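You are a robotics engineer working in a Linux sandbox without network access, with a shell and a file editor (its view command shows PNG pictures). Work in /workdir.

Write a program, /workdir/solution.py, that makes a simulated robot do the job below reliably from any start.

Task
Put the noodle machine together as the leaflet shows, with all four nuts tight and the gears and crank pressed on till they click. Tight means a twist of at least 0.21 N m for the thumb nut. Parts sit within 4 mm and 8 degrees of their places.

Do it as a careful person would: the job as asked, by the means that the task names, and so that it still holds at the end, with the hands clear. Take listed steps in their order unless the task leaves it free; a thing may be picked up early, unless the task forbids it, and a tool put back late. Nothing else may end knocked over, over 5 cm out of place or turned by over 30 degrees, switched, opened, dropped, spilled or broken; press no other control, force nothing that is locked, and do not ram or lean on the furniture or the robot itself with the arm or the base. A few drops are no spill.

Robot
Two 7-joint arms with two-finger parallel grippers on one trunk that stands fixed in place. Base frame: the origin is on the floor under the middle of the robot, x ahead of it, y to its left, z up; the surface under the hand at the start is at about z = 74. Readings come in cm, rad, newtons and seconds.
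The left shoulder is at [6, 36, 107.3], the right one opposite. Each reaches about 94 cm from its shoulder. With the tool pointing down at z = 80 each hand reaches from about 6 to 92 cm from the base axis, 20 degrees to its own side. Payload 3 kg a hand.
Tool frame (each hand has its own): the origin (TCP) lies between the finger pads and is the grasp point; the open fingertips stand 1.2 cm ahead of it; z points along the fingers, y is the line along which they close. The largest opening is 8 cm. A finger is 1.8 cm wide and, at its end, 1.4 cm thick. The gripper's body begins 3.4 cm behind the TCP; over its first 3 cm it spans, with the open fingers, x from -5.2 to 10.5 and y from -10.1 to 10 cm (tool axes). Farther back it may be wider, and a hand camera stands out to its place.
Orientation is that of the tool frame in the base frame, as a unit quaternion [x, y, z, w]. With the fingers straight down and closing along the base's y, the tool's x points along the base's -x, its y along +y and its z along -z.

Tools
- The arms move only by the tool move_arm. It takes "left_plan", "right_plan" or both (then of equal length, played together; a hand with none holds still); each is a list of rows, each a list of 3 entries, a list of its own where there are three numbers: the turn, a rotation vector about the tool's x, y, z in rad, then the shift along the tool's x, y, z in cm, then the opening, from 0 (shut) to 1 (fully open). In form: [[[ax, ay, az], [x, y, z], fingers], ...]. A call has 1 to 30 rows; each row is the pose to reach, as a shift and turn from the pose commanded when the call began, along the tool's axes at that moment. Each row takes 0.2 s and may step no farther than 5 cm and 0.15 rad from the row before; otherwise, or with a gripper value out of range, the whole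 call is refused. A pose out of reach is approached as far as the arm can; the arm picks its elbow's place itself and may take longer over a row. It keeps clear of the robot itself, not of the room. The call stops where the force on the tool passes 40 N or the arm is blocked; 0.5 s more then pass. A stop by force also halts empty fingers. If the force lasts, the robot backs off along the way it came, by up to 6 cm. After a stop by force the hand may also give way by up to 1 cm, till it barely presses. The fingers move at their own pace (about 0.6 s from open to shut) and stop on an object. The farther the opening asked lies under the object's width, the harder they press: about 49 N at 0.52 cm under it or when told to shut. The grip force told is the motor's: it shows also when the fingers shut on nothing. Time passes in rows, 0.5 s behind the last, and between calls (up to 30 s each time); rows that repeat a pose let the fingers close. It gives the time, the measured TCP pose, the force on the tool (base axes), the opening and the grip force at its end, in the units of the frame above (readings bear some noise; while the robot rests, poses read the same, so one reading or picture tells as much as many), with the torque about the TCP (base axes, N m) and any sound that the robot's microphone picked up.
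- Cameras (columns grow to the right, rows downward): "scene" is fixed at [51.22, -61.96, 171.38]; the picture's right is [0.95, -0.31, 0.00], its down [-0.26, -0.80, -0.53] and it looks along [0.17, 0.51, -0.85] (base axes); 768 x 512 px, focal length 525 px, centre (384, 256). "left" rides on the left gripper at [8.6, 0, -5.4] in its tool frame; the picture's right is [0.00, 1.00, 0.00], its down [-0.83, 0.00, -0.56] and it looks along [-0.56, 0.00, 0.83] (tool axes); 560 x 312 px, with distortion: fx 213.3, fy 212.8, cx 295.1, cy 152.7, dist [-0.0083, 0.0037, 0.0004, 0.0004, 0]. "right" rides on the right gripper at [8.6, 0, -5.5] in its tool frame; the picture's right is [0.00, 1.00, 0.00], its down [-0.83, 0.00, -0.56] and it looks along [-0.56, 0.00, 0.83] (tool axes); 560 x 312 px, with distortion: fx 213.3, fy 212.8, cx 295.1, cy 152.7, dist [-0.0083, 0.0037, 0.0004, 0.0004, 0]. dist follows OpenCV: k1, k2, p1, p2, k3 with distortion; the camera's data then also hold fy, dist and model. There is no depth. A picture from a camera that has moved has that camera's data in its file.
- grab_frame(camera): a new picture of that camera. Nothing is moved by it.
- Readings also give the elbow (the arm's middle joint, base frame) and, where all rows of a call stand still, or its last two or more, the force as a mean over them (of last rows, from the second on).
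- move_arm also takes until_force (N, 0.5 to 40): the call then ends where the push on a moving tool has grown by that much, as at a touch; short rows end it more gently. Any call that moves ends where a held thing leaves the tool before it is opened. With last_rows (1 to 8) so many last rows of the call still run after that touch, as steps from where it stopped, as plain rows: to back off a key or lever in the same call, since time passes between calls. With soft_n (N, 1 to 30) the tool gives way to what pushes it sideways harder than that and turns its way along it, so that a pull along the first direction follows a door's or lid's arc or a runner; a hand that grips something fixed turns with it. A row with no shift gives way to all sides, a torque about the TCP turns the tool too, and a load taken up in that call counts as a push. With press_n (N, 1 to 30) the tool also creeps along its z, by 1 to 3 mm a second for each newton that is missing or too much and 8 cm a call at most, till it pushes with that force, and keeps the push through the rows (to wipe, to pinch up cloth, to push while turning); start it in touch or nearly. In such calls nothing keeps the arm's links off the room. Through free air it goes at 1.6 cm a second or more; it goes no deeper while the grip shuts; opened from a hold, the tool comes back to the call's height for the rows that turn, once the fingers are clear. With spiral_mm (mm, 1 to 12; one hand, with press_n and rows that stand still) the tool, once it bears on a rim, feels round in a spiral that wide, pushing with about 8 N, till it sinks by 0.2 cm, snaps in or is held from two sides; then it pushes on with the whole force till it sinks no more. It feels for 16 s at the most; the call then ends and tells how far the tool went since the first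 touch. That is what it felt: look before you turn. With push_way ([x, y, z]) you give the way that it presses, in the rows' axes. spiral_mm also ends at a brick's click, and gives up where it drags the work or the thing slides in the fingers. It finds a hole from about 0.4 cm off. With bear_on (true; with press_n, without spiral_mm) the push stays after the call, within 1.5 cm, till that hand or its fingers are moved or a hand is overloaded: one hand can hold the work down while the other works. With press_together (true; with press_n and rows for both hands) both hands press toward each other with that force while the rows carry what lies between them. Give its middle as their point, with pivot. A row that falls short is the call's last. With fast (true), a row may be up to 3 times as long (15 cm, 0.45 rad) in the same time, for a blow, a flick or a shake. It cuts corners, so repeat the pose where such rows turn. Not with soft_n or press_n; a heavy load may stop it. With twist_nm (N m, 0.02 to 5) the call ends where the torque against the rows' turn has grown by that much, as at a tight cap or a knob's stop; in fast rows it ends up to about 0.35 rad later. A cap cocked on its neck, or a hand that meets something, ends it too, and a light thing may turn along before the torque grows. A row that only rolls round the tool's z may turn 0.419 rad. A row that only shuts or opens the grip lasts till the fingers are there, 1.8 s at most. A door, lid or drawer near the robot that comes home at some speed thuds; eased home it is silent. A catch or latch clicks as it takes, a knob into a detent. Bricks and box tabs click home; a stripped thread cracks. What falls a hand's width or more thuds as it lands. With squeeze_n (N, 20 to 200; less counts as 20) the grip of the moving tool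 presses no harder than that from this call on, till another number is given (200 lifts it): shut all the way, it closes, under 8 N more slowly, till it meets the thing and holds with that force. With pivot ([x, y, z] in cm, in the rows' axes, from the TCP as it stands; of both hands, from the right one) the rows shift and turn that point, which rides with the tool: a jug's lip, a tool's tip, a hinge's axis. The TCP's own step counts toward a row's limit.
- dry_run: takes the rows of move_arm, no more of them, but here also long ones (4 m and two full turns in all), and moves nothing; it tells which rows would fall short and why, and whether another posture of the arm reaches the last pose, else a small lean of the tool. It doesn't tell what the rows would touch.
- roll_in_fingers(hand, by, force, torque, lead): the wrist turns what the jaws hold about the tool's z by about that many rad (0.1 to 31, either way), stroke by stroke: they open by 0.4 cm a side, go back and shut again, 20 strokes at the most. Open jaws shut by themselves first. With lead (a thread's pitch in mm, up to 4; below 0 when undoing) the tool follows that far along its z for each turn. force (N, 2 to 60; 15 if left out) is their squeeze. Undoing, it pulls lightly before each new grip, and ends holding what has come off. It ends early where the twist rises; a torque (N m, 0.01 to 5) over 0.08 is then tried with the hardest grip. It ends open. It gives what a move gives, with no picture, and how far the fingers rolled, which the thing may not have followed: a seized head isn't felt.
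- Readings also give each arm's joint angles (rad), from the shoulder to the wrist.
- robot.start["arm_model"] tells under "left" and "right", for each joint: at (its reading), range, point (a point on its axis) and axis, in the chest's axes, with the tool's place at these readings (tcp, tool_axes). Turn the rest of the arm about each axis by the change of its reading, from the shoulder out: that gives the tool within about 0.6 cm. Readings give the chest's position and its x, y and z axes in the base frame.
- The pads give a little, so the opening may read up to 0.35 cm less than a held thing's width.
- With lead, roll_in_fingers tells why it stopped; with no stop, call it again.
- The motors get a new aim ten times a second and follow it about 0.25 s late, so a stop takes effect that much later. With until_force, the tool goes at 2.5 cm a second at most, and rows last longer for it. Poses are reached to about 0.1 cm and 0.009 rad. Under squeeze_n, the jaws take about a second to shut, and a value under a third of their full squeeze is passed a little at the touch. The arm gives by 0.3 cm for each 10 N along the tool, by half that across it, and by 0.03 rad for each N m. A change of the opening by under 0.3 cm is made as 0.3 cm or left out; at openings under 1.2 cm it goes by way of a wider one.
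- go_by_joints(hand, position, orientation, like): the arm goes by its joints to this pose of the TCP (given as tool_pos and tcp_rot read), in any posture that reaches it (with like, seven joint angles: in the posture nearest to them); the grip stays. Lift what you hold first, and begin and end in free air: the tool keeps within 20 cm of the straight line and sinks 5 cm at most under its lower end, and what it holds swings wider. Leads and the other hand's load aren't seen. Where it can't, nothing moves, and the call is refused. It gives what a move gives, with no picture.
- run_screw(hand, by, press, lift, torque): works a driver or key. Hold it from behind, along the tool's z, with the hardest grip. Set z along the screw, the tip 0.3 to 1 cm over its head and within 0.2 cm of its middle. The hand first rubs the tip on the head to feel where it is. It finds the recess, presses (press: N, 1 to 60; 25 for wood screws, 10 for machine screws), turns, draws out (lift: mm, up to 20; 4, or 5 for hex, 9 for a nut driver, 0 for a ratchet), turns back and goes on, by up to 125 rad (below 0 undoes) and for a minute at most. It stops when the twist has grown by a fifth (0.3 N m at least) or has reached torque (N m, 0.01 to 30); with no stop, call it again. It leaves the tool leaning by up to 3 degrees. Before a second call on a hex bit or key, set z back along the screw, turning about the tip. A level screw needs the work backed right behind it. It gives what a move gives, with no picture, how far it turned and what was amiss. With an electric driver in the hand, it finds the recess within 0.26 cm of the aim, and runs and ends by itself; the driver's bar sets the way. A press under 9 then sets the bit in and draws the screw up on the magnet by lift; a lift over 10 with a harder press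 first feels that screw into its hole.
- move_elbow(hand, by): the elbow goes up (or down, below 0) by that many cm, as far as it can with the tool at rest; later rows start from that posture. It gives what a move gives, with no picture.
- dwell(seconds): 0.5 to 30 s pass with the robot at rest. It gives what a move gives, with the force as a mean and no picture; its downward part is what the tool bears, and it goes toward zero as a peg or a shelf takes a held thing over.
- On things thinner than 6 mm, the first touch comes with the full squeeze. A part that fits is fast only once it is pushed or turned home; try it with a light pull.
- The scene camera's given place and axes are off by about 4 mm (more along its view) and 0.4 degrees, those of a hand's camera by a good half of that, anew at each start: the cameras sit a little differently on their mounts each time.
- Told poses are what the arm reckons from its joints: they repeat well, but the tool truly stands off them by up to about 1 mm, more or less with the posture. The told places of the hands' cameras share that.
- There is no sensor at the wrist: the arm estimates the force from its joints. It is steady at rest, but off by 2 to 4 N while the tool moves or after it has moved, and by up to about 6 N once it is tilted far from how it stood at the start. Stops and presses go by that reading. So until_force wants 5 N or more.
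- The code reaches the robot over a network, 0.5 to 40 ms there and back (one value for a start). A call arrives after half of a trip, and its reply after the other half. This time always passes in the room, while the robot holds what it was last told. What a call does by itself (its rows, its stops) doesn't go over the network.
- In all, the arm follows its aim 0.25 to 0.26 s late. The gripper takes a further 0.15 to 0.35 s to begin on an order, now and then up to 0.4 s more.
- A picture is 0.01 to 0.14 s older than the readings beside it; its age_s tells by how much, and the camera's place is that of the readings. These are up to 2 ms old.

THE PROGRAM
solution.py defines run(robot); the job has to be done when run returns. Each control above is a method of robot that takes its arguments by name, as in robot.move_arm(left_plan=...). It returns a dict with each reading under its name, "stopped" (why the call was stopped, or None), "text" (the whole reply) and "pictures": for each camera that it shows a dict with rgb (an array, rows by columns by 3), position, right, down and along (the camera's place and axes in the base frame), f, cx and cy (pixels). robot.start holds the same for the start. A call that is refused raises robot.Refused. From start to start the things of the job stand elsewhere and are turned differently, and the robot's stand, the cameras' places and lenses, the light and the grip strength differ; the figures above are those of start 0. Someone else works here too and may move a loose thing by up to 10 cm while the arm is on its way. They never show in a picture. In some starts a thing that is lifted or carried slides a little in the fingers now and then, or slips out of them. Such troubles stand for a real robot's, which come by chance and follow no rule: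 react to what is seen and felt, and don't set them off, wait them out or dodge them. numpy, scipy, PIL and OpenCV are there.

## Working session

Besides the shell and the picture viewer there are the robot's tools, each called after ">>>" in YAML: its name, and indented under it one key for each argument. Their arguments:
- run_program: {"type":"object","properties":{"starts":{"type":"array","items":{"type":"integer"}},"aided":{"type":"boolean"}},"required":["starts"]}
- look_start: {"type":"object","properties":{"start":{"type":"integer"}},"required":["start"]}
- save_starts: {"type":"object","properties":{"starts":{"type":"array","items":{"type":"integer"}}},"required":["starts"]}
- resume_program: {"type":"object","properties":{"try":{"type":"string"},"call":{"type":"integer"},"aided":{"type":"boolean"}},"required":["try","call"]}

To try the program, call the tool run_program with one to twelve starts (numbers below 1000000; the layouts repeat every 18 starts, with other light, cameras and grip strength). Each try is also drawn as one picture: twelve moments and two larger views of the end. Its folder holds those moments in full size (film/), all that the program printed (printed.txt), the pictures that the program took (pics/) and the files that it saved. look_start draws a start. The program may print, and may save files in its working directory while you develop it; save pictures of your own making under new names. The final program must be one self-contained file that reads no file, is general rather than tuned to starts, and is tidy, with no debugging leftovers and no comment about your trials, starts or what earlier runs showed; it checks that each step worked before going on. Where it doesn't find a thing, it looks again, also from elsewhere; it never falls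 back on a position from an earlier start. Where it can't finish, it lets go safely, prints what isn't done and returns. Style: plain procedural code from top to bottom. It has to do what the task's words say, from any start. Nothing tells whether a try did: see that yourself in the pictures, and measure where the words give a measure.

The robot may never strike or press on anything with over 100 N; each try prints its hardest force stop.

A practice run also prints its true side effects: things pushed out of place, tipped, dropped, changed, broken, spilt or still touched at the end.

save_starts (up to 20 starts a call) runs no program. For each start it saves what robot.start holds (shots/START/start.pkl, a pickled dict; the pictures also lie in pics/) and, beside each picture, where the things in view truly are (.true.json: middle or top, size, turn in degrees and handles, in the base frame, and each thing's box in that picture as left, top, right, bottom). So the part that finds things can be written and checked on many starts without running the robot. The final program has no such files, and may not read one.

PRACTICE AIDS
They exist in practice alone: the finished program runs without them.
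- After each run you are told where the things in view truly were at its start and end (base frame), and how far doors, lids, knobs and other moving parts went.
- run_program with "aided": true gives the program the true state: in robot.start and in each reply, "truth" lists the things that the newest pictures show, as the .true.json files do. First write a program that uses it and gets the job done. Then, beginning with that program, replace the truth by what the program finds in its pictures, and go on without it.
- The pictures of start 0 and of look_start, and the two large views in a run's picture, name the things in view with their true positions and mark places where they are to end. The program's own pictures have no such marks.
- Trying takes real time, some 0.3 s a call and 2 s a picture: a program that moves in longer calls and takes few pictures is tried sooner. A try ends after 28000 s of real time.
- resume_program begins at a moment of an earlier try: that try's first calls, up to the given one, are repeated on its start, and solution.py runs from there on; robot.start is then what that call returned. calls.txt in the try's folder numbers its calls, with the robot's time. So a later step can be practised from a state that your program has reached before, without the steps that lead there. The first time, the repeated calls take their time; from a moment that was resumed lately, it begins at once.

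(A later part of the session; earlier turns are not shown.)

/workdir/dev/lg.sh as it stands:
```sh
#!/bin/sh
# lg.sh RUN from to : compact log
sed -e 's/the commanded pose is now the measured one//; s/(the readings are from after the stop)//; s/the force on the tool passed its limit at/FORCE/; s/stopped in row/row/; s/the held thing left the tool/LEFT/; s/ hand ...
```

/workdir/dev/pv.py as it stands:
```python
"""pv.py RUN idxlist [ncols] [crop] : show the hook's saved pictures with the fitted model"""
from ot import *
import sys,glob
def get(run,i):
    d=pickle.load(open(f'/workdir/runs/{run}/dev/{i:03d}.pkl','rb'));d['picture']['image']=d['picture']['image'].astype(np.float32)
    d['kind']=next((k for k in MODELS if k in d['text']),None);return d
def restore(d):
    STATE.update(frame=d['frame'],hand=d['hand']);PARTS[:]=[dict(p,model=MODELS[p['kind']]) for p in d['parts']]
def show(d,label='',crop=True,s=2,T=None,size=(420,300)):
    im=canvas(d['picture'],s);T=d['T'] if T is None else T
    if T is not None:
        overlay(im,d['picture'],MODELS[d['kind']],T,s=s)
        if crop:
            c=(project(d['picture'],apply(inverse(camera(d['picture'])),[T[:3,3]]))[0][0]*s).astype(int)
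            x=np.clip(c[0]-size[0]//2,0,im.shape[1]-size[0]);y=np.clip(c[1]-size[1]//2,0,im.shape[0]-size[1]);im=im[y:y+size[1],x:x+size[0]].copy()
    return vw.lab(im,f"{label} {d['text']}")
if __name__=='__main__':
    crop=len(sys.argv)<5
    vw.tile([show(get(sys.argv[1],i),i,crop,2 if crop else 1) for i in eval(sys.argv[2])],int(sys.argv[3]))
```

>>> run_program:
  starts: [72,39,46,48,52,53]
  aided: true

```text
start 72: the program ran to its end; ended at 2184 s after 605 calls; force stops 1, the hardest at 40 N; side effects: none; picture: runs/033_start72/film.png
truly, at the start (base frame, cm): grooved roller middle [58.1, 27.9, 76.6], turned 4.0 degrees; grooved roller middle [64.9, 28.4, 76.6], turned 4.0 degrees; smooth roller middle [71.7, 28.8, 77.0], turned 4.0 degrees; long drive roller middle [78.5, 28.2, 77.0], turned 4.0 degrees; short keeper middle [60.7, -18.1, 75.9], turned -78.0 degrees; short keeper middle [59.4, -30.1, 75.9], turned -90.0 degrees; long keeper middle [57.0, -26.0, 75.9], turned -85.0 degrees; long keeper middle [57.2, -34.3, 75.9], turned -94.0 degrees; top strap middle [87.5, 22.1, 75.6], turned -92.0 degrees; top strap middle [92.1, 21.9, 75.6], turned -92.0 degrees; feed chute middle [89.8, -28.1, 75.2], turned -67.0 degrees; thumb nut middle [67.6, -17.4, 74.8], turned -80.0 degrees; thumb nut middle [72.5, -30.6, 74.8], turned -93.0 degrees; thumb nut middle [68.3, -25.8, 74.8], turned -107.0 degrees; thumb nut middle [72.0, -43.1, 74.8], turned -83.0 degrees; small gear middle [74.2, -24.8, 75.1], turned -98.0 degrees
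truly, at the end (base frame, cm): grooved roller middle [66.7, -3.8, 81.5], turned 180.0 degrees; grooved roller middle [63.0, -3.8, 81.5], turned 180.0 degrees; smooth roller middle [71.2, -3.8, 81.5], turned 180.0 degrees; long drive roller middle [75.8, -4.9, 81.5], turned 0.0 degrees; short keeper middle [64.8, -10.5, 84.0], turned 90.0 degrees; short keeper middle [64.8, 4.5, 84.0], turned -90.0 degrees; long keeper middle [73.5, 4.4, 84.0], turned -90.0 degrees; long keeper middle [73.5, -10.5, 84.0], turned -90.0 degrees; top strap middle [69.5, -10.6, 86.3], turned 0.0 degrees; top strap middle [69.7, 4.4, 86.3], turned 0.0 degrees; feed chute middle [82.2, -3.0, 85.2], turned -90.0 degrees; thumb nut middle [60.3, -10.5, 87.5], turned -115.0 degrees; thumb nut middle [78.9, 4.5, 87.5], turned -38.0 degrees; thumb nut middle [78.9, -10.5, 87.5], turned -64.0 degrees; thumb nut middle [60.3, 4.5, 87.5], turned -57.0 degrees; small gear middle [66.6, -12.4, 81.5], turned 180.0 degrees
strap: it is not where it was
nut: the fingers did not close on it as they should
the noodle machine is put together

start 39: the program ran to its end; ended at 2277 s after 579 calls; force stops 0; side effects: none; picture: runs/033_start39/film.png
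truly, at the start (base frame, cm): grooved roller middle [58.5, 28.3, 76.6], turned -14.0 degrees; grooved roller middle [65.1, 26.6, 76.6], turned -14.0 degrees; smooth roller middle [71.7, 24.9, 77.0], turned -14.0 degrees; long drive roller middle [78.0, 22.2, 77.0], turned -14.0 degrees; short keeper middle [58.9, -17.1, 75.9], turned -85.0 degrees; short keeper middle [61.2, -30.1, 75.9], turned -71.0 degrees; long keeper middle [57.5, -22.5, 75.9], turned -84.0 degrees; long keeper middle [60.2, -36.7, 75.9], turned -108.0 degrees; top strap middle [88.4, 17.2, 75.6], turned -77.0 degrees; top strap middle [92.9, 18.3, 75.6], turned -77.0 degrees; feed chute middle [90.8, -21.6, 75.2], turned -79.0 degrees; thumb nut middle [65.5, -20.3, 74.8], turned -122.0 degrees; thumb nut middle [75.2, -25.1, 74.8], turned -60.0 degrees; thumb nut middle [69.6, -37.5, 74.8], turned -86.0 degrees; thumb nut middle [70.3, -43.2, 74.8], turned -69.0 degrees; small gear middle [81.1, -17.4, 75.1], turned -112.0 degrees
truly, at the end (base frame, cm): grooved roller middle [63.0, -3.8, 81.5], turned 180.0 degrees; grooved roller middle [66.7, -3.8, 81.5], turned 180.0 degrees; smooth roller middle [71.2, -3.8, 81.5], turned 180.0 degrees; long drive roller middle [75.8, -4.9, 81.5], turned 0.0 degrees; short keeper middle [64.8, -10.5, 84.0], turned 90.0 degrees; short keeper middle [64.8, 4.5, 84.0], turned -90.0 degrees; long keeper middle [73.5, -10.5, 84.0], turned -90.0 degrees; long keeper middle [73.5, 4.5, 84.0], turned -90.0 degrees; top strap middle [69.7, -10.6, 86.3], turned 0.0 degrees; top strap middle [69.6, 4.4, 86.3], turned 0.0 degrees; feed chute middle [82.2, -3.0, 85.2], turned -90.0 degrees; thumb nut middle [60.3, 4.5, 87.5], turned -118.0 degrees; thumb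 nut middle [78.9, -10.5, 87.5], turned -27.0 degrees; thumb nut middle [78.9, 4.5, 87.5], turned -35.0 degrees; thumb nut middle [60.3, -10.5, 87.5], turned -28.0 degrees; small gear middle [66.7, -12.4, 81.5], turned 0.0 degrees
black gear: it is not where it was
the noodle machine is put together

start 46: the program ran to its end; ended at 2023 s after 556 calls; force stops 0; side effects: none; picture: runs/033_start46/film.png
truly, at the start (base frame, cm): grooved roller middle [58.5, 40.3, 76.6], turned -5.0 degrees; grooved roller middle [65.3, 39.7, 76.6], turned -5.0 degrees; smooth roller middle [72.1, 39.1, 77.0], turned -5.0 degrees; long drive roller middle [78.8, 37.4, 77.0], turned -5.0 degrees; short keeper middle [59.4, -6.5, 75.9], turned -98.0 degrees; short keeper middle [57.3, -20.8, 75.9], turned -106.0 degrees; long keeper middle [58.9, -12.8, 75.9], turned -101.0 degrees; long keeper middle [56.8, -27.4, 75.9], turned -86.0 degrees; top strap middle [89.7, 36.0, 75.6], turned -75.0 degrees; top strap middle [94.1, 37.2, 75.6], turned -75.0 degrees; feed chute middle [83.3, -22.5, 75.2], turned -86.0 degrees; thumb nut middle [69.0, -10.8, 74.8], turned -88.0 degrees; thumb nut middle [66.8, -19.6, 74.8], turned -74.0 degrees; thumb nut middle [64.5, -26.1, 74.8], turned -95.0 degrees; thumb nut middle [68.7, -33.8, 74.8], turned -97.0 degrees; small gear middle [79.7, -11.2, 75.1], turned -77.0 degrees
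truly, at the end (base frame, cm): grooved roller middle [63.0, 6.2, 81.5], turned 180.0 degrees; grooved roller middle [66.7, 5.9, 81.5], turned -180.0 degrees; smooth roller middle [71.2, 6.2, 81.5], turned 180.0 degrees; long drive roller middle [75.8, 5.1, 81.5], turned 0.0 degrees; short keeper middle [64.8, -0.5, 84.0], turned -90.0 degrees; short keeper middle [64.8, 14.5, 84.0], turned -89.0 degrees; long keeper middle [73.5, -0.5, 84.0], turned -90.0 degrees; long keeper middle [73.5, 14.4, 84.0], turned 90.0 degrees; top strap middle [69.5, -0.6, 86.3], turned 0.0 degrees; top strap middle [69.7, 14.4, 86.3], turned 0.0 degrees; feed chute middle [82.2, 6.9, 85.2], turned -90.0 degrees; thumb nut middle [78.9, 14.5, 87.5], turned 175.0 degrees; thumb nut middle [60.3, 14.5, 87.5], turned -44.0 degrees; thumb nut middle [60.3, -0.5, 87.5], turned -83.0 degrees; thumb nut middle [78.9, -0.5, 87.5], turned -73.0 degrees; small gear middle [63.0, -2.4, 81.5], turned 0.0 degrees
long keeper: it is not where it was
the noodle machine is put together

start 48: the program ran to its end; ended at 2165 s after 568 calls; force stops 0; side effects: none; picture: runs/033_start48/film.png
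truly, at the start (base frame, cm): grooved roller middle [58.2, 25.1, 76.6], turned -8.0 degrees; grooved roller middle [64.9, 24.1, 76.6], turned -8.0 degrees; smooth roller middle [71.7, 23.1, 77.0], turned -8.0 degrees; long drive roller middle [78.2, 21.1, 77.0], turned -8.0 degrees; short keeper middle [59.3, -20.2, 75.9], turned -79.0 degrees; short keeper middle [57.8, -29.6, 75.9], turned -74.0 degrees; long keeper middle [60.3, -24.9, 75.9], turned -84.0 degrees; long keeper middle [59.2, -36.7, 75.9], turned -56.0 degrees; top strap middle [89.2, 24.8, 75.6], turned -101.0 degrees; top strap middle [93.8, 23.9, 75.6], turned -101.0 degrees; feed chute middle [82.7, -27.6, 75.2], turned -88.0 degrees; thumb nut middle [68.1, -17.8, 74.8], turned -88.0 degrees; thumb nut middle [73.8, -19.3, 74.8], turned -88.0 degrees; thumb nut middle [66.0, -33.8, 74.8], turned -116.0 degrees; thumb nut middle [63.4, -42.6, 74.8], turned -95.0 degrees; small gear middle [80.2, -17.7, 75.1], turned -89.0 degrees
truly, at the end (base frame, cm): grooved roller middle [66.7, -4.1, 81.5], turned -180.0 degrees; grooved roller middle [63.0, -3.8, 81.5], turned -180.0 degrees; smooth roller middle [71.2, -3.8, 81.5], turned 180.0 degrees; long drive roller middle [75.8, -4.9, 81.5], turned 0.0 degrees; short keeper middle [64.8, -10.5, 84.0], turned 90.0 degrees; short keeper middle [64.8, 4.5, 84.0], turned -90.0 degrees; long keeper middle [73.5, -10.5, 84.0], turned -90.0 degrees; long keeper middle [73.5, 4.5, 84.0], turned -90.0 degrees; top strap middle [69.5, -10.5, 86.3], turned 0.0 degrees; top strap middle [69.5, 4.6, 86.3], turned 0.0 degrees; feed chute middle [82.1, -3.0, 85.2], turned -90.0 degrees; thumb nut middle [60.3, -10.5, 87.5], turned -122.0 degrees; thumb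 nut middle [78.9, -10.5, 87.5], turned -92.0 degrees; thumb nut middle [78.9, 4.5, 87.5], turned -67.0 degrees; small gear middle [63.0, -12.4, 81.5], turned 0.0 degrees; small gear middle [66.7, -12.7, 81.5], turned -180.0 degrees
strap: it is not where it was
the noodle machine is put together

start 52: the program ran to its end; ended at 2454 s after 674 calls; force stops 0; side effects: none; picture: runs/033_start52/film.png
truly, at the start (base frame, cm): grooved roller middle [57.4, 23.8, 76.6], turned 1.0 degrees; grooved roller middle [64.2, 23.9, 76.6], turned 1.0 degrees; smooth roller middle [71.0, 24.1, 77.0], turned 1.0 degrees; long drive roller middle [77.8, 23.2, 77.0], turned 1.0 degrees; short keeper middle [57.1, -17.8, 75.9], turned -98.0 degrees; short keeper middle [57.2, -29.1, 75.9], turned -90.0 degrees; long keeper middle [57.6, -23.0, 75.9], turned -82.0 degrees; long keeper middle [58.4, -35.5, 75.9], turned -105.0 degrees; top strap middle [86.9, 20.1, 75.6], turned -89.0 degrees; top strap middle [91.5, 20.2, 75.6], turned -89.0 degrees; feed chute middle [89.6, -29.4, 75.2], turned -98.0 degrees; thumb nut middle [67.6, -20.4, 74.8], turned -109.0 degrees; thumb nut middle [72.2, -28.4, 74.8], turned -96.0 degrees; thumb nut middle [66.6, -36.9, 74.8], turned -92.0 degrees; thumb nut middle [57.3, -43.1, 74.8], turned -67.0 degrees; small gear middle [80.5, -25.1, 75.1], turned -122.0 degrees
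truly, at the end (base frame, cm): grooved roller middle [66.7, -3.8, 81.5], turned -180.0 degrees; grooved roller middle [63.0, -3.9, 81.5], turned 180.0 degrees; smooth roller middle [71.2, -3.8, 81.5], turned 180.0 degrees; long drive roller middle [75.8, -4.9, 81.5], turned 0.0 degrees; short keeper middle [64.8, -10.5, 84.0], turned 90.0 degrees; short keeper middle [64.8, 4.5, 84.0], turned -90.0 degrees; long keeper middle [73.5, -10.5, 84.0], turned -90.0 degrees; long keeper middle [73.5, 4.5, 84.0], turned -90.0 degrees; top strap middle [69.5, -10.5, 86.3], turned 0.0 degrees; top strap middle [69.7, 4.4, 86.3], turned -180.0 degrees; feed chute middle [89.6, -29.4, 75.2], turned -98.0 degrees; thumb nut middle [78.9, -10.5, 87.5], turned -40.0 degrees; thumb nut middle [78.9, 4.5, 87.5], turned -37.0 degrees; thumb nut middle [60.3, -10.5, 87.5], turned -23.0 degrees; small gear middle [66.7, -12.4, 81.5], turned 0.0 degrees; small gear middle [73.6, -23.2, 75.1], turned -88.0 degrees
long keeper: the fingers did not close on it as they should
strap: it is not where it was
small gear: stopped in row 6 (right hand): the held thing left the tool; the commanded pos
not done: fit a small gear, fit a crank, fit a chute

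start 53: the program ran to its end; ended at 2008 s after 527 calls; force stops 0; side effects: none; picture: runs/033_start53/film.png
truly, at the start (base frame, cm): grooved roller middle [58.8, 31.7, 76.6], turned -4.0 degrees; grooved roller middle [65.6, 31.2, 76.6], turned -4.0 degrees; smooth roller middle [72.4, 30.7, 77.0], turned -4.0 degrees; long drive roller middle [79.1, 29.1, 77.0], turned -4.0 degrees; short keeper middle [56.9, -16.9, 75.9], turned -112.0 degrees; short keeper middle [56.7, -32.5, 75.9], turned -80.0 degrees; long keeper middle [57.3, -23.3, 75.9], turned -80.0 degrees; long keeper middle [59.0, -37.2, 75.9], turned -97.0 degrees; top strap middle [87.5, 28.7, 75.6], turned -88.0 degrees; top strap middle [92.1, 28.9, 75.6], turned -88.0 degrees; feed chute middle [88.0, -29.0, 75.2], turned -94.0 degrees; thumb nut middle [64.4, -20.5, 74.8], turned -79.0 degrees; thumb nut middle [69.4, -27.1, 74.8], turned -106.0 degrees; thumb nut middle [71.4, -35.9, 74.8], turned -106.0 degrees; thumb nut middle [67.4, -42.6, 74.8], turned -77.0 degrees; small gear middle [74.2, -19.3, 75.1], turned -105.0 degrees
truly, at the end (base frame, cm): grooved roller middle [63.0, -3.8, 81.5], turned 180.0 degrees; grooved roller middle [66.7, -4.1, 81.5], turned -180.0 degrees; smooth roller middle [71.2, -3.8, 81.5], turned 180.0 degrees; long drive roller middle [75.8, -4.9, 81.5], turned 0.0 degrees; short keeper middle [64.8, -10.6, 84.0], turned 90.0 degrees; short keeper middle [64.8, 4.5, 84.0], turned -90.0 degrees; long keeper middle [73.5, 4.4, 84.0], turned -90.0 degrees; long keeper middle [73.5, -10.5, 84.0], turned -90.0 degrees; top strap middle [69.6, -10.6, 86.3], turned 0.0 degrees; top strap middle [69.5, 4.5, 86.3], turned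 0.0 degrees; feed chute middle [82.2, -3.0, 85.2], turned -90.0 degrees; thumb nut middle [78.9, 4.5, 87.5], turned -40.0 degrees; thumb nut middle [60.3, -10.5, 87.5], turned -90.0 degrees; thumb nut middle [60.3, 4.5, 87.5], turned -76.0 degrees; thumb nut middle [78.9, -10.5, 87.5], turned -23.0 degrees; small gear middle [62.9, -12.4, 81.5], turned 0.0 degrees
the noodle machine is put together
```

```bash
cd /workdir/dev; sh lg.sh 033_start52 "== state 17" "zzz" 220 | head -90
```

```text
== state 17 at call 671 cpu 259
 [674] go_by_joints [52.03 -54.01 107.9] [-0.5 0.6 0.1] 2.59 UNWOUND
PRINT not done: fit a small gear, fit a crank, fit a chute
```

```bash
cd /workdir/dev; for s in 72 39 46 48 52 53; do echo "--- $s"; grep -a "PRINT\|UNWOUND\|FORCE\|passed its limit\|spiral" ../runs/033_start$s/log.txt | cut -c1-200; done
```

```text
--- 72
   [105] go_by_joints [ 51.99  53.97 108.  ] [-0.5 -0.2 -0.8] 4.02  UNWOUND
PRINT strap: it is not where it was
[220 503s] spiral 1.27 [ 0.09  0.   -1.27 -0.26  0.4   0.08] w 1.84 
[225 511s] spiral 1.14 [ 0.08  0.04 -1.14 -0.55  0.77 -0.24] w 1.84 
[230 520s] spiral 0.10 [ 0.16 -0.09 -0.11 -0.22  1.31 -0.31] w 1.81 
PRINT nut: the fingers did not close on it as they should
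   [486] move_arm [ 75.8  -13.52  81.51] [-5.6 -0.6  0.9] 2.02 heard: snap | stopped in row 4 (right hand): the force on the tool passed its limit at 40 N (the readings are from after the stop); the c
PRINT the noodle machine is put together
--- 39
[179 414s] spiral 1.34 [ 0.15 -0.03 -1.34 -0.46  0.26  0.17] w 1.87 
[184 423s] spiral 1.30 [ 0.03 -0.02 -1.31  0.44  0.54  0.09] w 1.87 
[189 433s] spiral 1.11 [ 0.04 -0.18 -1.11 -0.84  0.84  0.17] w 1.84 
[194 442s] spiral 0.05 [ 0.08  0.13 -0.05 -0.2   0.13  0.36] w 1.84 
[220 502s] spiral 0.20 [-0.04 -0.09 -0.19 -0.9   0.93  0.38] w 1.76 
   [227] go_by_joints [ 51.98  53.97 107.94] [-0.7 -0.5 -1.5] 2.23  UNWOUND
[305 1009s] spiral 0.11 [ 0.03  0.   -0.11  0.26 -0.41  0.38] w 2.74 
PRINT black gear: it is not where it was
PRINT the noodle machine is put together
--- 46
[116 289s] spiral 0.02 [ 0.1  -0.01 -0.02 -0.25 -0.3  -1.12] w 2.09 
PRINT long keeper: it is not where it was
[151 384s] spiral -0.05 [-0.05  0.02  0.04  0.13 -0.77 -0.02] w 2.09 
[180 459s] spiral 0.06 [ 0.07 -0.04 -0.06  0.29 -0.51 -0.02] w 2.09 
[251 627s] spiral 0.13 [-0.13  0.02 -0.13  0.18  0.51  0.05] w 1.84 
[268 661s] spiral 0.06 [ 0.07 -0.01 -0.06 -0.07  0.4   0.07] w 2.65 
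[466 1837s] spiral 0.18 [ 0.04 -0.02 -0.19  0.04 -0.25 -0.1 ] w 2.0 
[489 1884s] spiral 0.07 [-0.19  0.01 -0.04 -0.44  1.22 -0.07] w 2.0 
PRINT the noodle machine is put together
--- 48
[162 381s] spiral 0.06 [ 0.07 -0.06 -0.07 -0.2  -0.34  0.13] w 2.09 
[181 428s] spiral 0.14 [ 0.08 -0.02 -0.14  0.04 -0.08 -0.3 ] w 1.75 
PRINT strap: it is not where it was
[228 546s] spiral -0.14 [ 0.12  0.11  0.14  0.29 -0.06  0.2 ] w 1.76 
   [235] go_by_joints [ 52.02  53.98 108.03] [-0.1  0.2 -0.8] 2.27  UNWOUND
PRINT the noodle machine is put together
--- 52
[116 277s] spiral 0.06 [ 0.05  0.05 -0.06  0.1   0.18  0.17] w 2.07 
PRINT long keeper: the fingers did not close on it as they should
PRINT strap: it is not where it was
[253 612s] spiral 0.10 [-0.05  0.1  -0.1   0.02  1.06 -0.06] w 1.78 
[469 1954s] spiral 0.10 [ 0.08  0.07 -0.12  0.19 -0.4   0.28] w 2.0 
PRINT small gear: stopped in row 6 (right hand): the held thing left the tool; the commanded pose is now the measured one
PRINT small gear: the fingers met something on their way in
PRINT small gear: the fingers met something on their way in
PRINT small gear: the fingers met something on their way in
PRINT small gear: the fingers met something on their way in
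PRINT small gear: the fingers met something on their way in
[664 2431s] spiral 0.01 [ 0.07 -0.01 -0.06 -0.18 -0.56 -0.03] w 2.0 
   [674] go_by_joints [ 52.03 -54.01 107.9 ] [-0.5  0.6  0.1] 2.59  UNWOUND
PRINT not done: fit a small gear, fit a crank, fit a chute
--- 53
   [106] go_by_joints [ 52.    54.   108.07] [ 0.2  2.1 -1.3] 4.04  UNWOUND
PRINT the noodle machine is put together
```

```bash
cd /workdir/dev; sh lg.sh 033_start52 "== state 16" "zzz" 220 | grep -v "search" | head -90
```

```text
== state 16 at call 499 cpu 158
[499 2011s] plan small gear right 1.0 False True [66.59 -13.54 81.41 -61.75 -97.55 -88.13] w 2.63 
[502 2018s] close small gear 0.60 [0.01 0.04 -0.01 -0. 0. 0.] w 3.15 p67
[505 2026s] gripped 46.7 [-0.03 0.01 0. 0.16 -0.01 0.18] w 2.0 
 [508] move_arm [66.6 -17.24 81.28] [1.5 2.3 -0.1] 0.0 row 6 (right: LEFT; 
PRINT small gear: row 6 (right: LEFT; 
[523 2061s] inspect small gear [51.4 -7.24 75.65 0. 0. 0.] w 7.99 p71
[523 2061s] inspect small gear [51.4 -7.24 75.65 0. 0. 0.] w 7.99 p72
[523 2061s] inspect small gear [51.4 -7.24 75.65 0. 0. 0.] w 7.99 p73
[530 2078s] inspect small gear [51.4 -1.64 75.65 0. 0. 0.] w 7.99 p74
[530 2078s] inspect small gear [51.4 -1.64 75.65 0. 0. 0.] w 7.99 p75
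[530 2078s] inspect small gear [51.4 -1.64 75.65 0. 0. 0.] w 7.99 p76
[537 2095s] inspect small gear [51.4 -4.04 75.65 0. 0. 0.] w 7.99 p77
[537 2095s] inspect small gear [51.4 -4.04 75.65 0. 0. 0.] w 7.99 p78
[537 2095s] inspect small gear [51.4 -4.04 75.65 0. 0. 0.] w 7.99 p79
[550 2120s] inspect small gear [97.6 -3.2 75.65 0. 0. 0.] w 7.99 p83
[550 2120s] inspect small gear [97.6 -3.2 75.65 0. 0. 0.] w 7.99 p84
[550 2120s] inspect small gear [97.6 -3.2 75.65 0. 0. 0.] w 7.99 p85
[550 2120s] spotted small gear 0.55 [100.44 -2.38 74.84 97.5 -111.19 -41.] w 7.99 
[550 2120s] plan small gear right 1.0 False True [66.59 -13.54 81.41 -61.75 -97.55 -88.13] w 7.99 
[553 2139s] close small gear 0.56 [0.05 -0.06 -0. 0.01 0. 0.02] w 3.15 p86
PRINT small gear: the fingers met something on their way in
[570 2172s] inspect small gear [72.56 -21.38 75.65 0. 0. 0.] w 7.99 p90
[570 2172s] inspect small gear [72.56 -21.38 75.65 0. 0. 0.] w 7.99 p91
[570 2172s] inspect small gear [72.56 -21.38 75.65 0. 0. 0.] w 7.99 p92
[570 2172s] spotted small gear 0.53 [73.42 -23.09 73.9 0.01 0.02 0.02] w 7.99 
[570 2172s] plan small gear right 1.2 False True [66.59 -13.59 81.41 -66.48 -100.87 -86.58] w 7.99 
[573 2190s] close small gear 0.58 [-0.01 -0.02 0. 0.01 0.01 0.01] w 3.07 p93
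PRINT small gear: the fingers met something on their way in
[590 2224s] inspect small gear [72.62 -21.49 75.65 0. 0. 0.] w 7.96 p97
[590 2224s] inspect small gear [72.62 -21.49 75.65 0. 0. 0.] w 7.96 p98
[590 2224s] inspect small gear [72.62 -21.49 75.65 0. 0. 0.] w 7.96 p99
[590 2224s] spotted small gear 0.54 [73.44 -23.11 73.9 0.01 0.03 0.02] w 7.96 
[590 2224s] plan small gear right 1.4 False True [66.59 -13.64 81.41 -71.24 -104.12 -84.84] w 7.96 
[593 2242s] close small gear 0.57 [0.02 0. -0. 0.02 0.02 -0.] w 3.11 p100
PRINT small gear: the fingers met something on their way in
[610 2276s] inspect small gear [72.64 -21.51 75.65 0. 0. 0.] w 7.96 p104
[610 2276s] inspect small gear [72.64 -21.51 75.65 0. 0. 0.] w 7.96 p105
[610 2276s] inspect small gear [72.64 -21.51 75.65 0. 0. 0.] w 7.96 p106
[610 2276s] spotted small gear 0.52 [73.46 -23.12 73.9 0.01 0.01 0.01] w 7.96 
[610 2276s] plan small gear right 1.4 False True [66.59 -13.54 81.41 -61.75 -97.55 -88.13] w 7.96 
[613 2294s] close small gear 0.57 [-0.01 0.03 0. 0.02 0.01 0.03] w 3.11 p107
PRINT small gear: the fingers met something on their way in
[630 2328s] inspect small gear [72.66 -21.52 75.65 0. 0. 0.] w 7.99 p111
[630 2328s] inspect small gear [72.66 -21.52 75.65 0. 0. 0.] w 7.99 p112
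[630 2328s] inspect small gear [72.66 -21.52 75.65 0. 0. 0.] w 7.99 p113
[630 2328s] spotted small gear 0.53 [73.48 -23.12 73.89 0.01 0. 0.02] w 7.99 
[630 2328s] plan small gear right 1.6 False True [66.59 -13.59 81.41 -66.48 -100.87 -86.58] w 7.99 
[633 2345s] close small gear 0.57 [0.01 0.01 0. 0.01 0.01 0.01] w 3.11 p114
PRINT small gear: the fingers met something on their way in
[650 2379s] inspect small gear [72.68 -21.52 75.65 0. 0. 0.] w 7.99 p118
[650 2379s] inspect small gear [72.68 -21.52 75.65 0. 0. 0.] w 7.99 p119
[650 2379s] inspect small gear [72.68 -21.52 75.65 0. 0. 0.] w 7.99 p120
[650 2379s] spotted small gear 0.52 [73.19 -21.23 75.43 31.74 -63.01 -117.98] w 7.99 
[650 2379s] plan small gear right 3.5 False True [66.59 -13.74 81.41 -80.85 -110.43 -80.8] w 7.99 
[653 2403s] close small gear 0.52 [0.26 0. 0.01 0.21 -5.35 -3.45] w 3.11 p121
[656 2410s] gripped 47.5 [-0.03 -0.07 0.01 -0.18 0.21 0.33] w 2.0 
[661 2424s] held small gear 0.60 [0.09 0. -0.02 0.02 -0.6 -0.01] w 2.0 p122
[663 2427s] short 1.98 [-0.94 -0.02 -1.75 -0.04 0.03 -0.08] w 2.0 
 [664] move_arm [66.58 -13.78 81.41] [0.7 -2. -0.5] 2.0 the right tool went since the first touch: [-0.03, 1.79, 0.03] | row 8 (right: it sank and bears again, or is held from two sides; 
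[664 2431s] spiral 0.01 [0.07 -0.01 -0.06 -0.18 -0.56 -0.03] w 2.0 
[666 2434s] pressed 15 0 [66.65 -13.75 81.45 -81.2 -110.31 -81.04] w 2.0 
 [667] move_arm [66.63 -13.63 81.45] [-6.7 -21.6 0.7] 2.0 heard: snap
[668 2437s] pressed 23 0 [66.63 -13.63 81.45 -81.31 -110.47 -81.15] w 2.0 
== state 17 at call 671 cpu 259
 [674] go_by_joints [52.03 -54.01 107.9] [-0.5 0.6 0.1] 2.59 UNWOUND
PRINT not done: fit a small gear, fit a crank, fit a chute
```

```bash
cd /workdir/dev; python3 pv.py 033_start52 "[68,69,70,80,81,82,84,86,90,91,92,93]" 3 nocrop
```

```text
(no output)
```

View /workdir/pics/a.png

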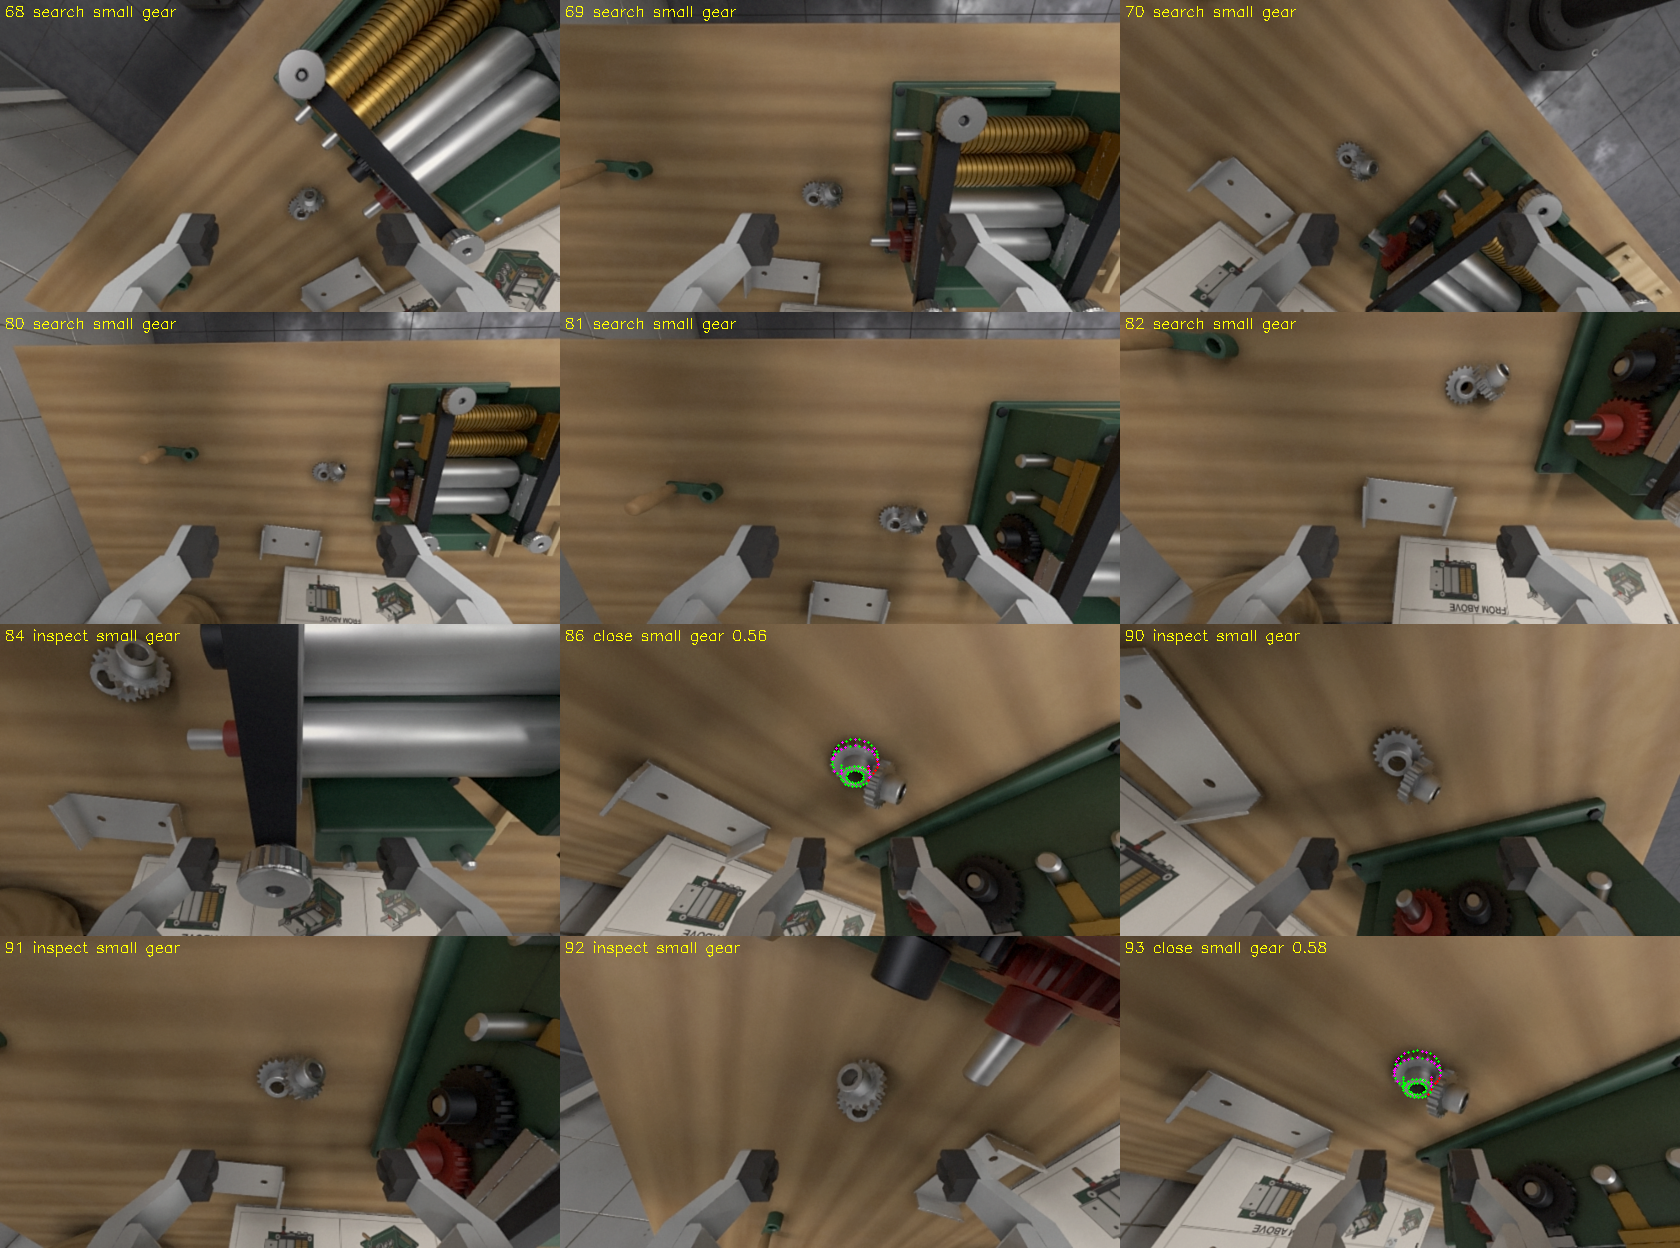

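```bash
cd /workdir/runs/033_start52; ls pics | head -12; ls pics | wc -l; cat pics/$(ls pics | grep json | head -4 | tail -1) | head -40; head -30 calls.txt | tr '\n' ';'
```

```text
000_left.json
000_left.png
000_right.json
000_right.png
000_scene.json
000_scene.png
004_right.json
004_right.png
006_right.json
006_right.png
008_right.json
008_right.png
284
{"position": [59.08, -27.97, 111.4], "right": [0.0002, 1.0, -0.0014], "down": [0.943, 0.0003, 0.3327], "along": [0.3327, -0.0015, -0.943], "f": 213.3, "cx": 295.1, "cy": 152.7, "fy": 212.8, "dist": [-0.0083, 0.0037, 0.0004, 0.0004, 0], "model": "radial", "age_s": 0.032}1 3.4 s move_arm;2 5.4 s move_arm;3 5.4 s grab_frame;4 7.9 s move_arm;5 7.9 s grab_frame;6 10.2 s move_arm;7 10.2 s grab_frame;8 14.1 s move_arm;9 14.1 s grab_frame;10 19.1 s move_arm;11 19.1 s grab_frame;12 22.1 s move_arm;13 22.1 s grab_frame;14 26.8 s move_arm;15 26.8 s grab_frame;16 29.3 s move_arm;17 29.3 s grab_frame;18 34.0 s move_arm;19 36.5 s move_arm;20 36.5 s grab_frame;21 42.3 s move_arm;22 43.8 s move_arm;23 47.1 s move_arm;24 47.1 s grab_frame;25 49.9 s move_arm;26 49.9 s grab_frame;27 52.1 s move_arm;28 52.1 s grab_frame;29 55.9 s move_arm;30 55.9 s grab_frame;
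```

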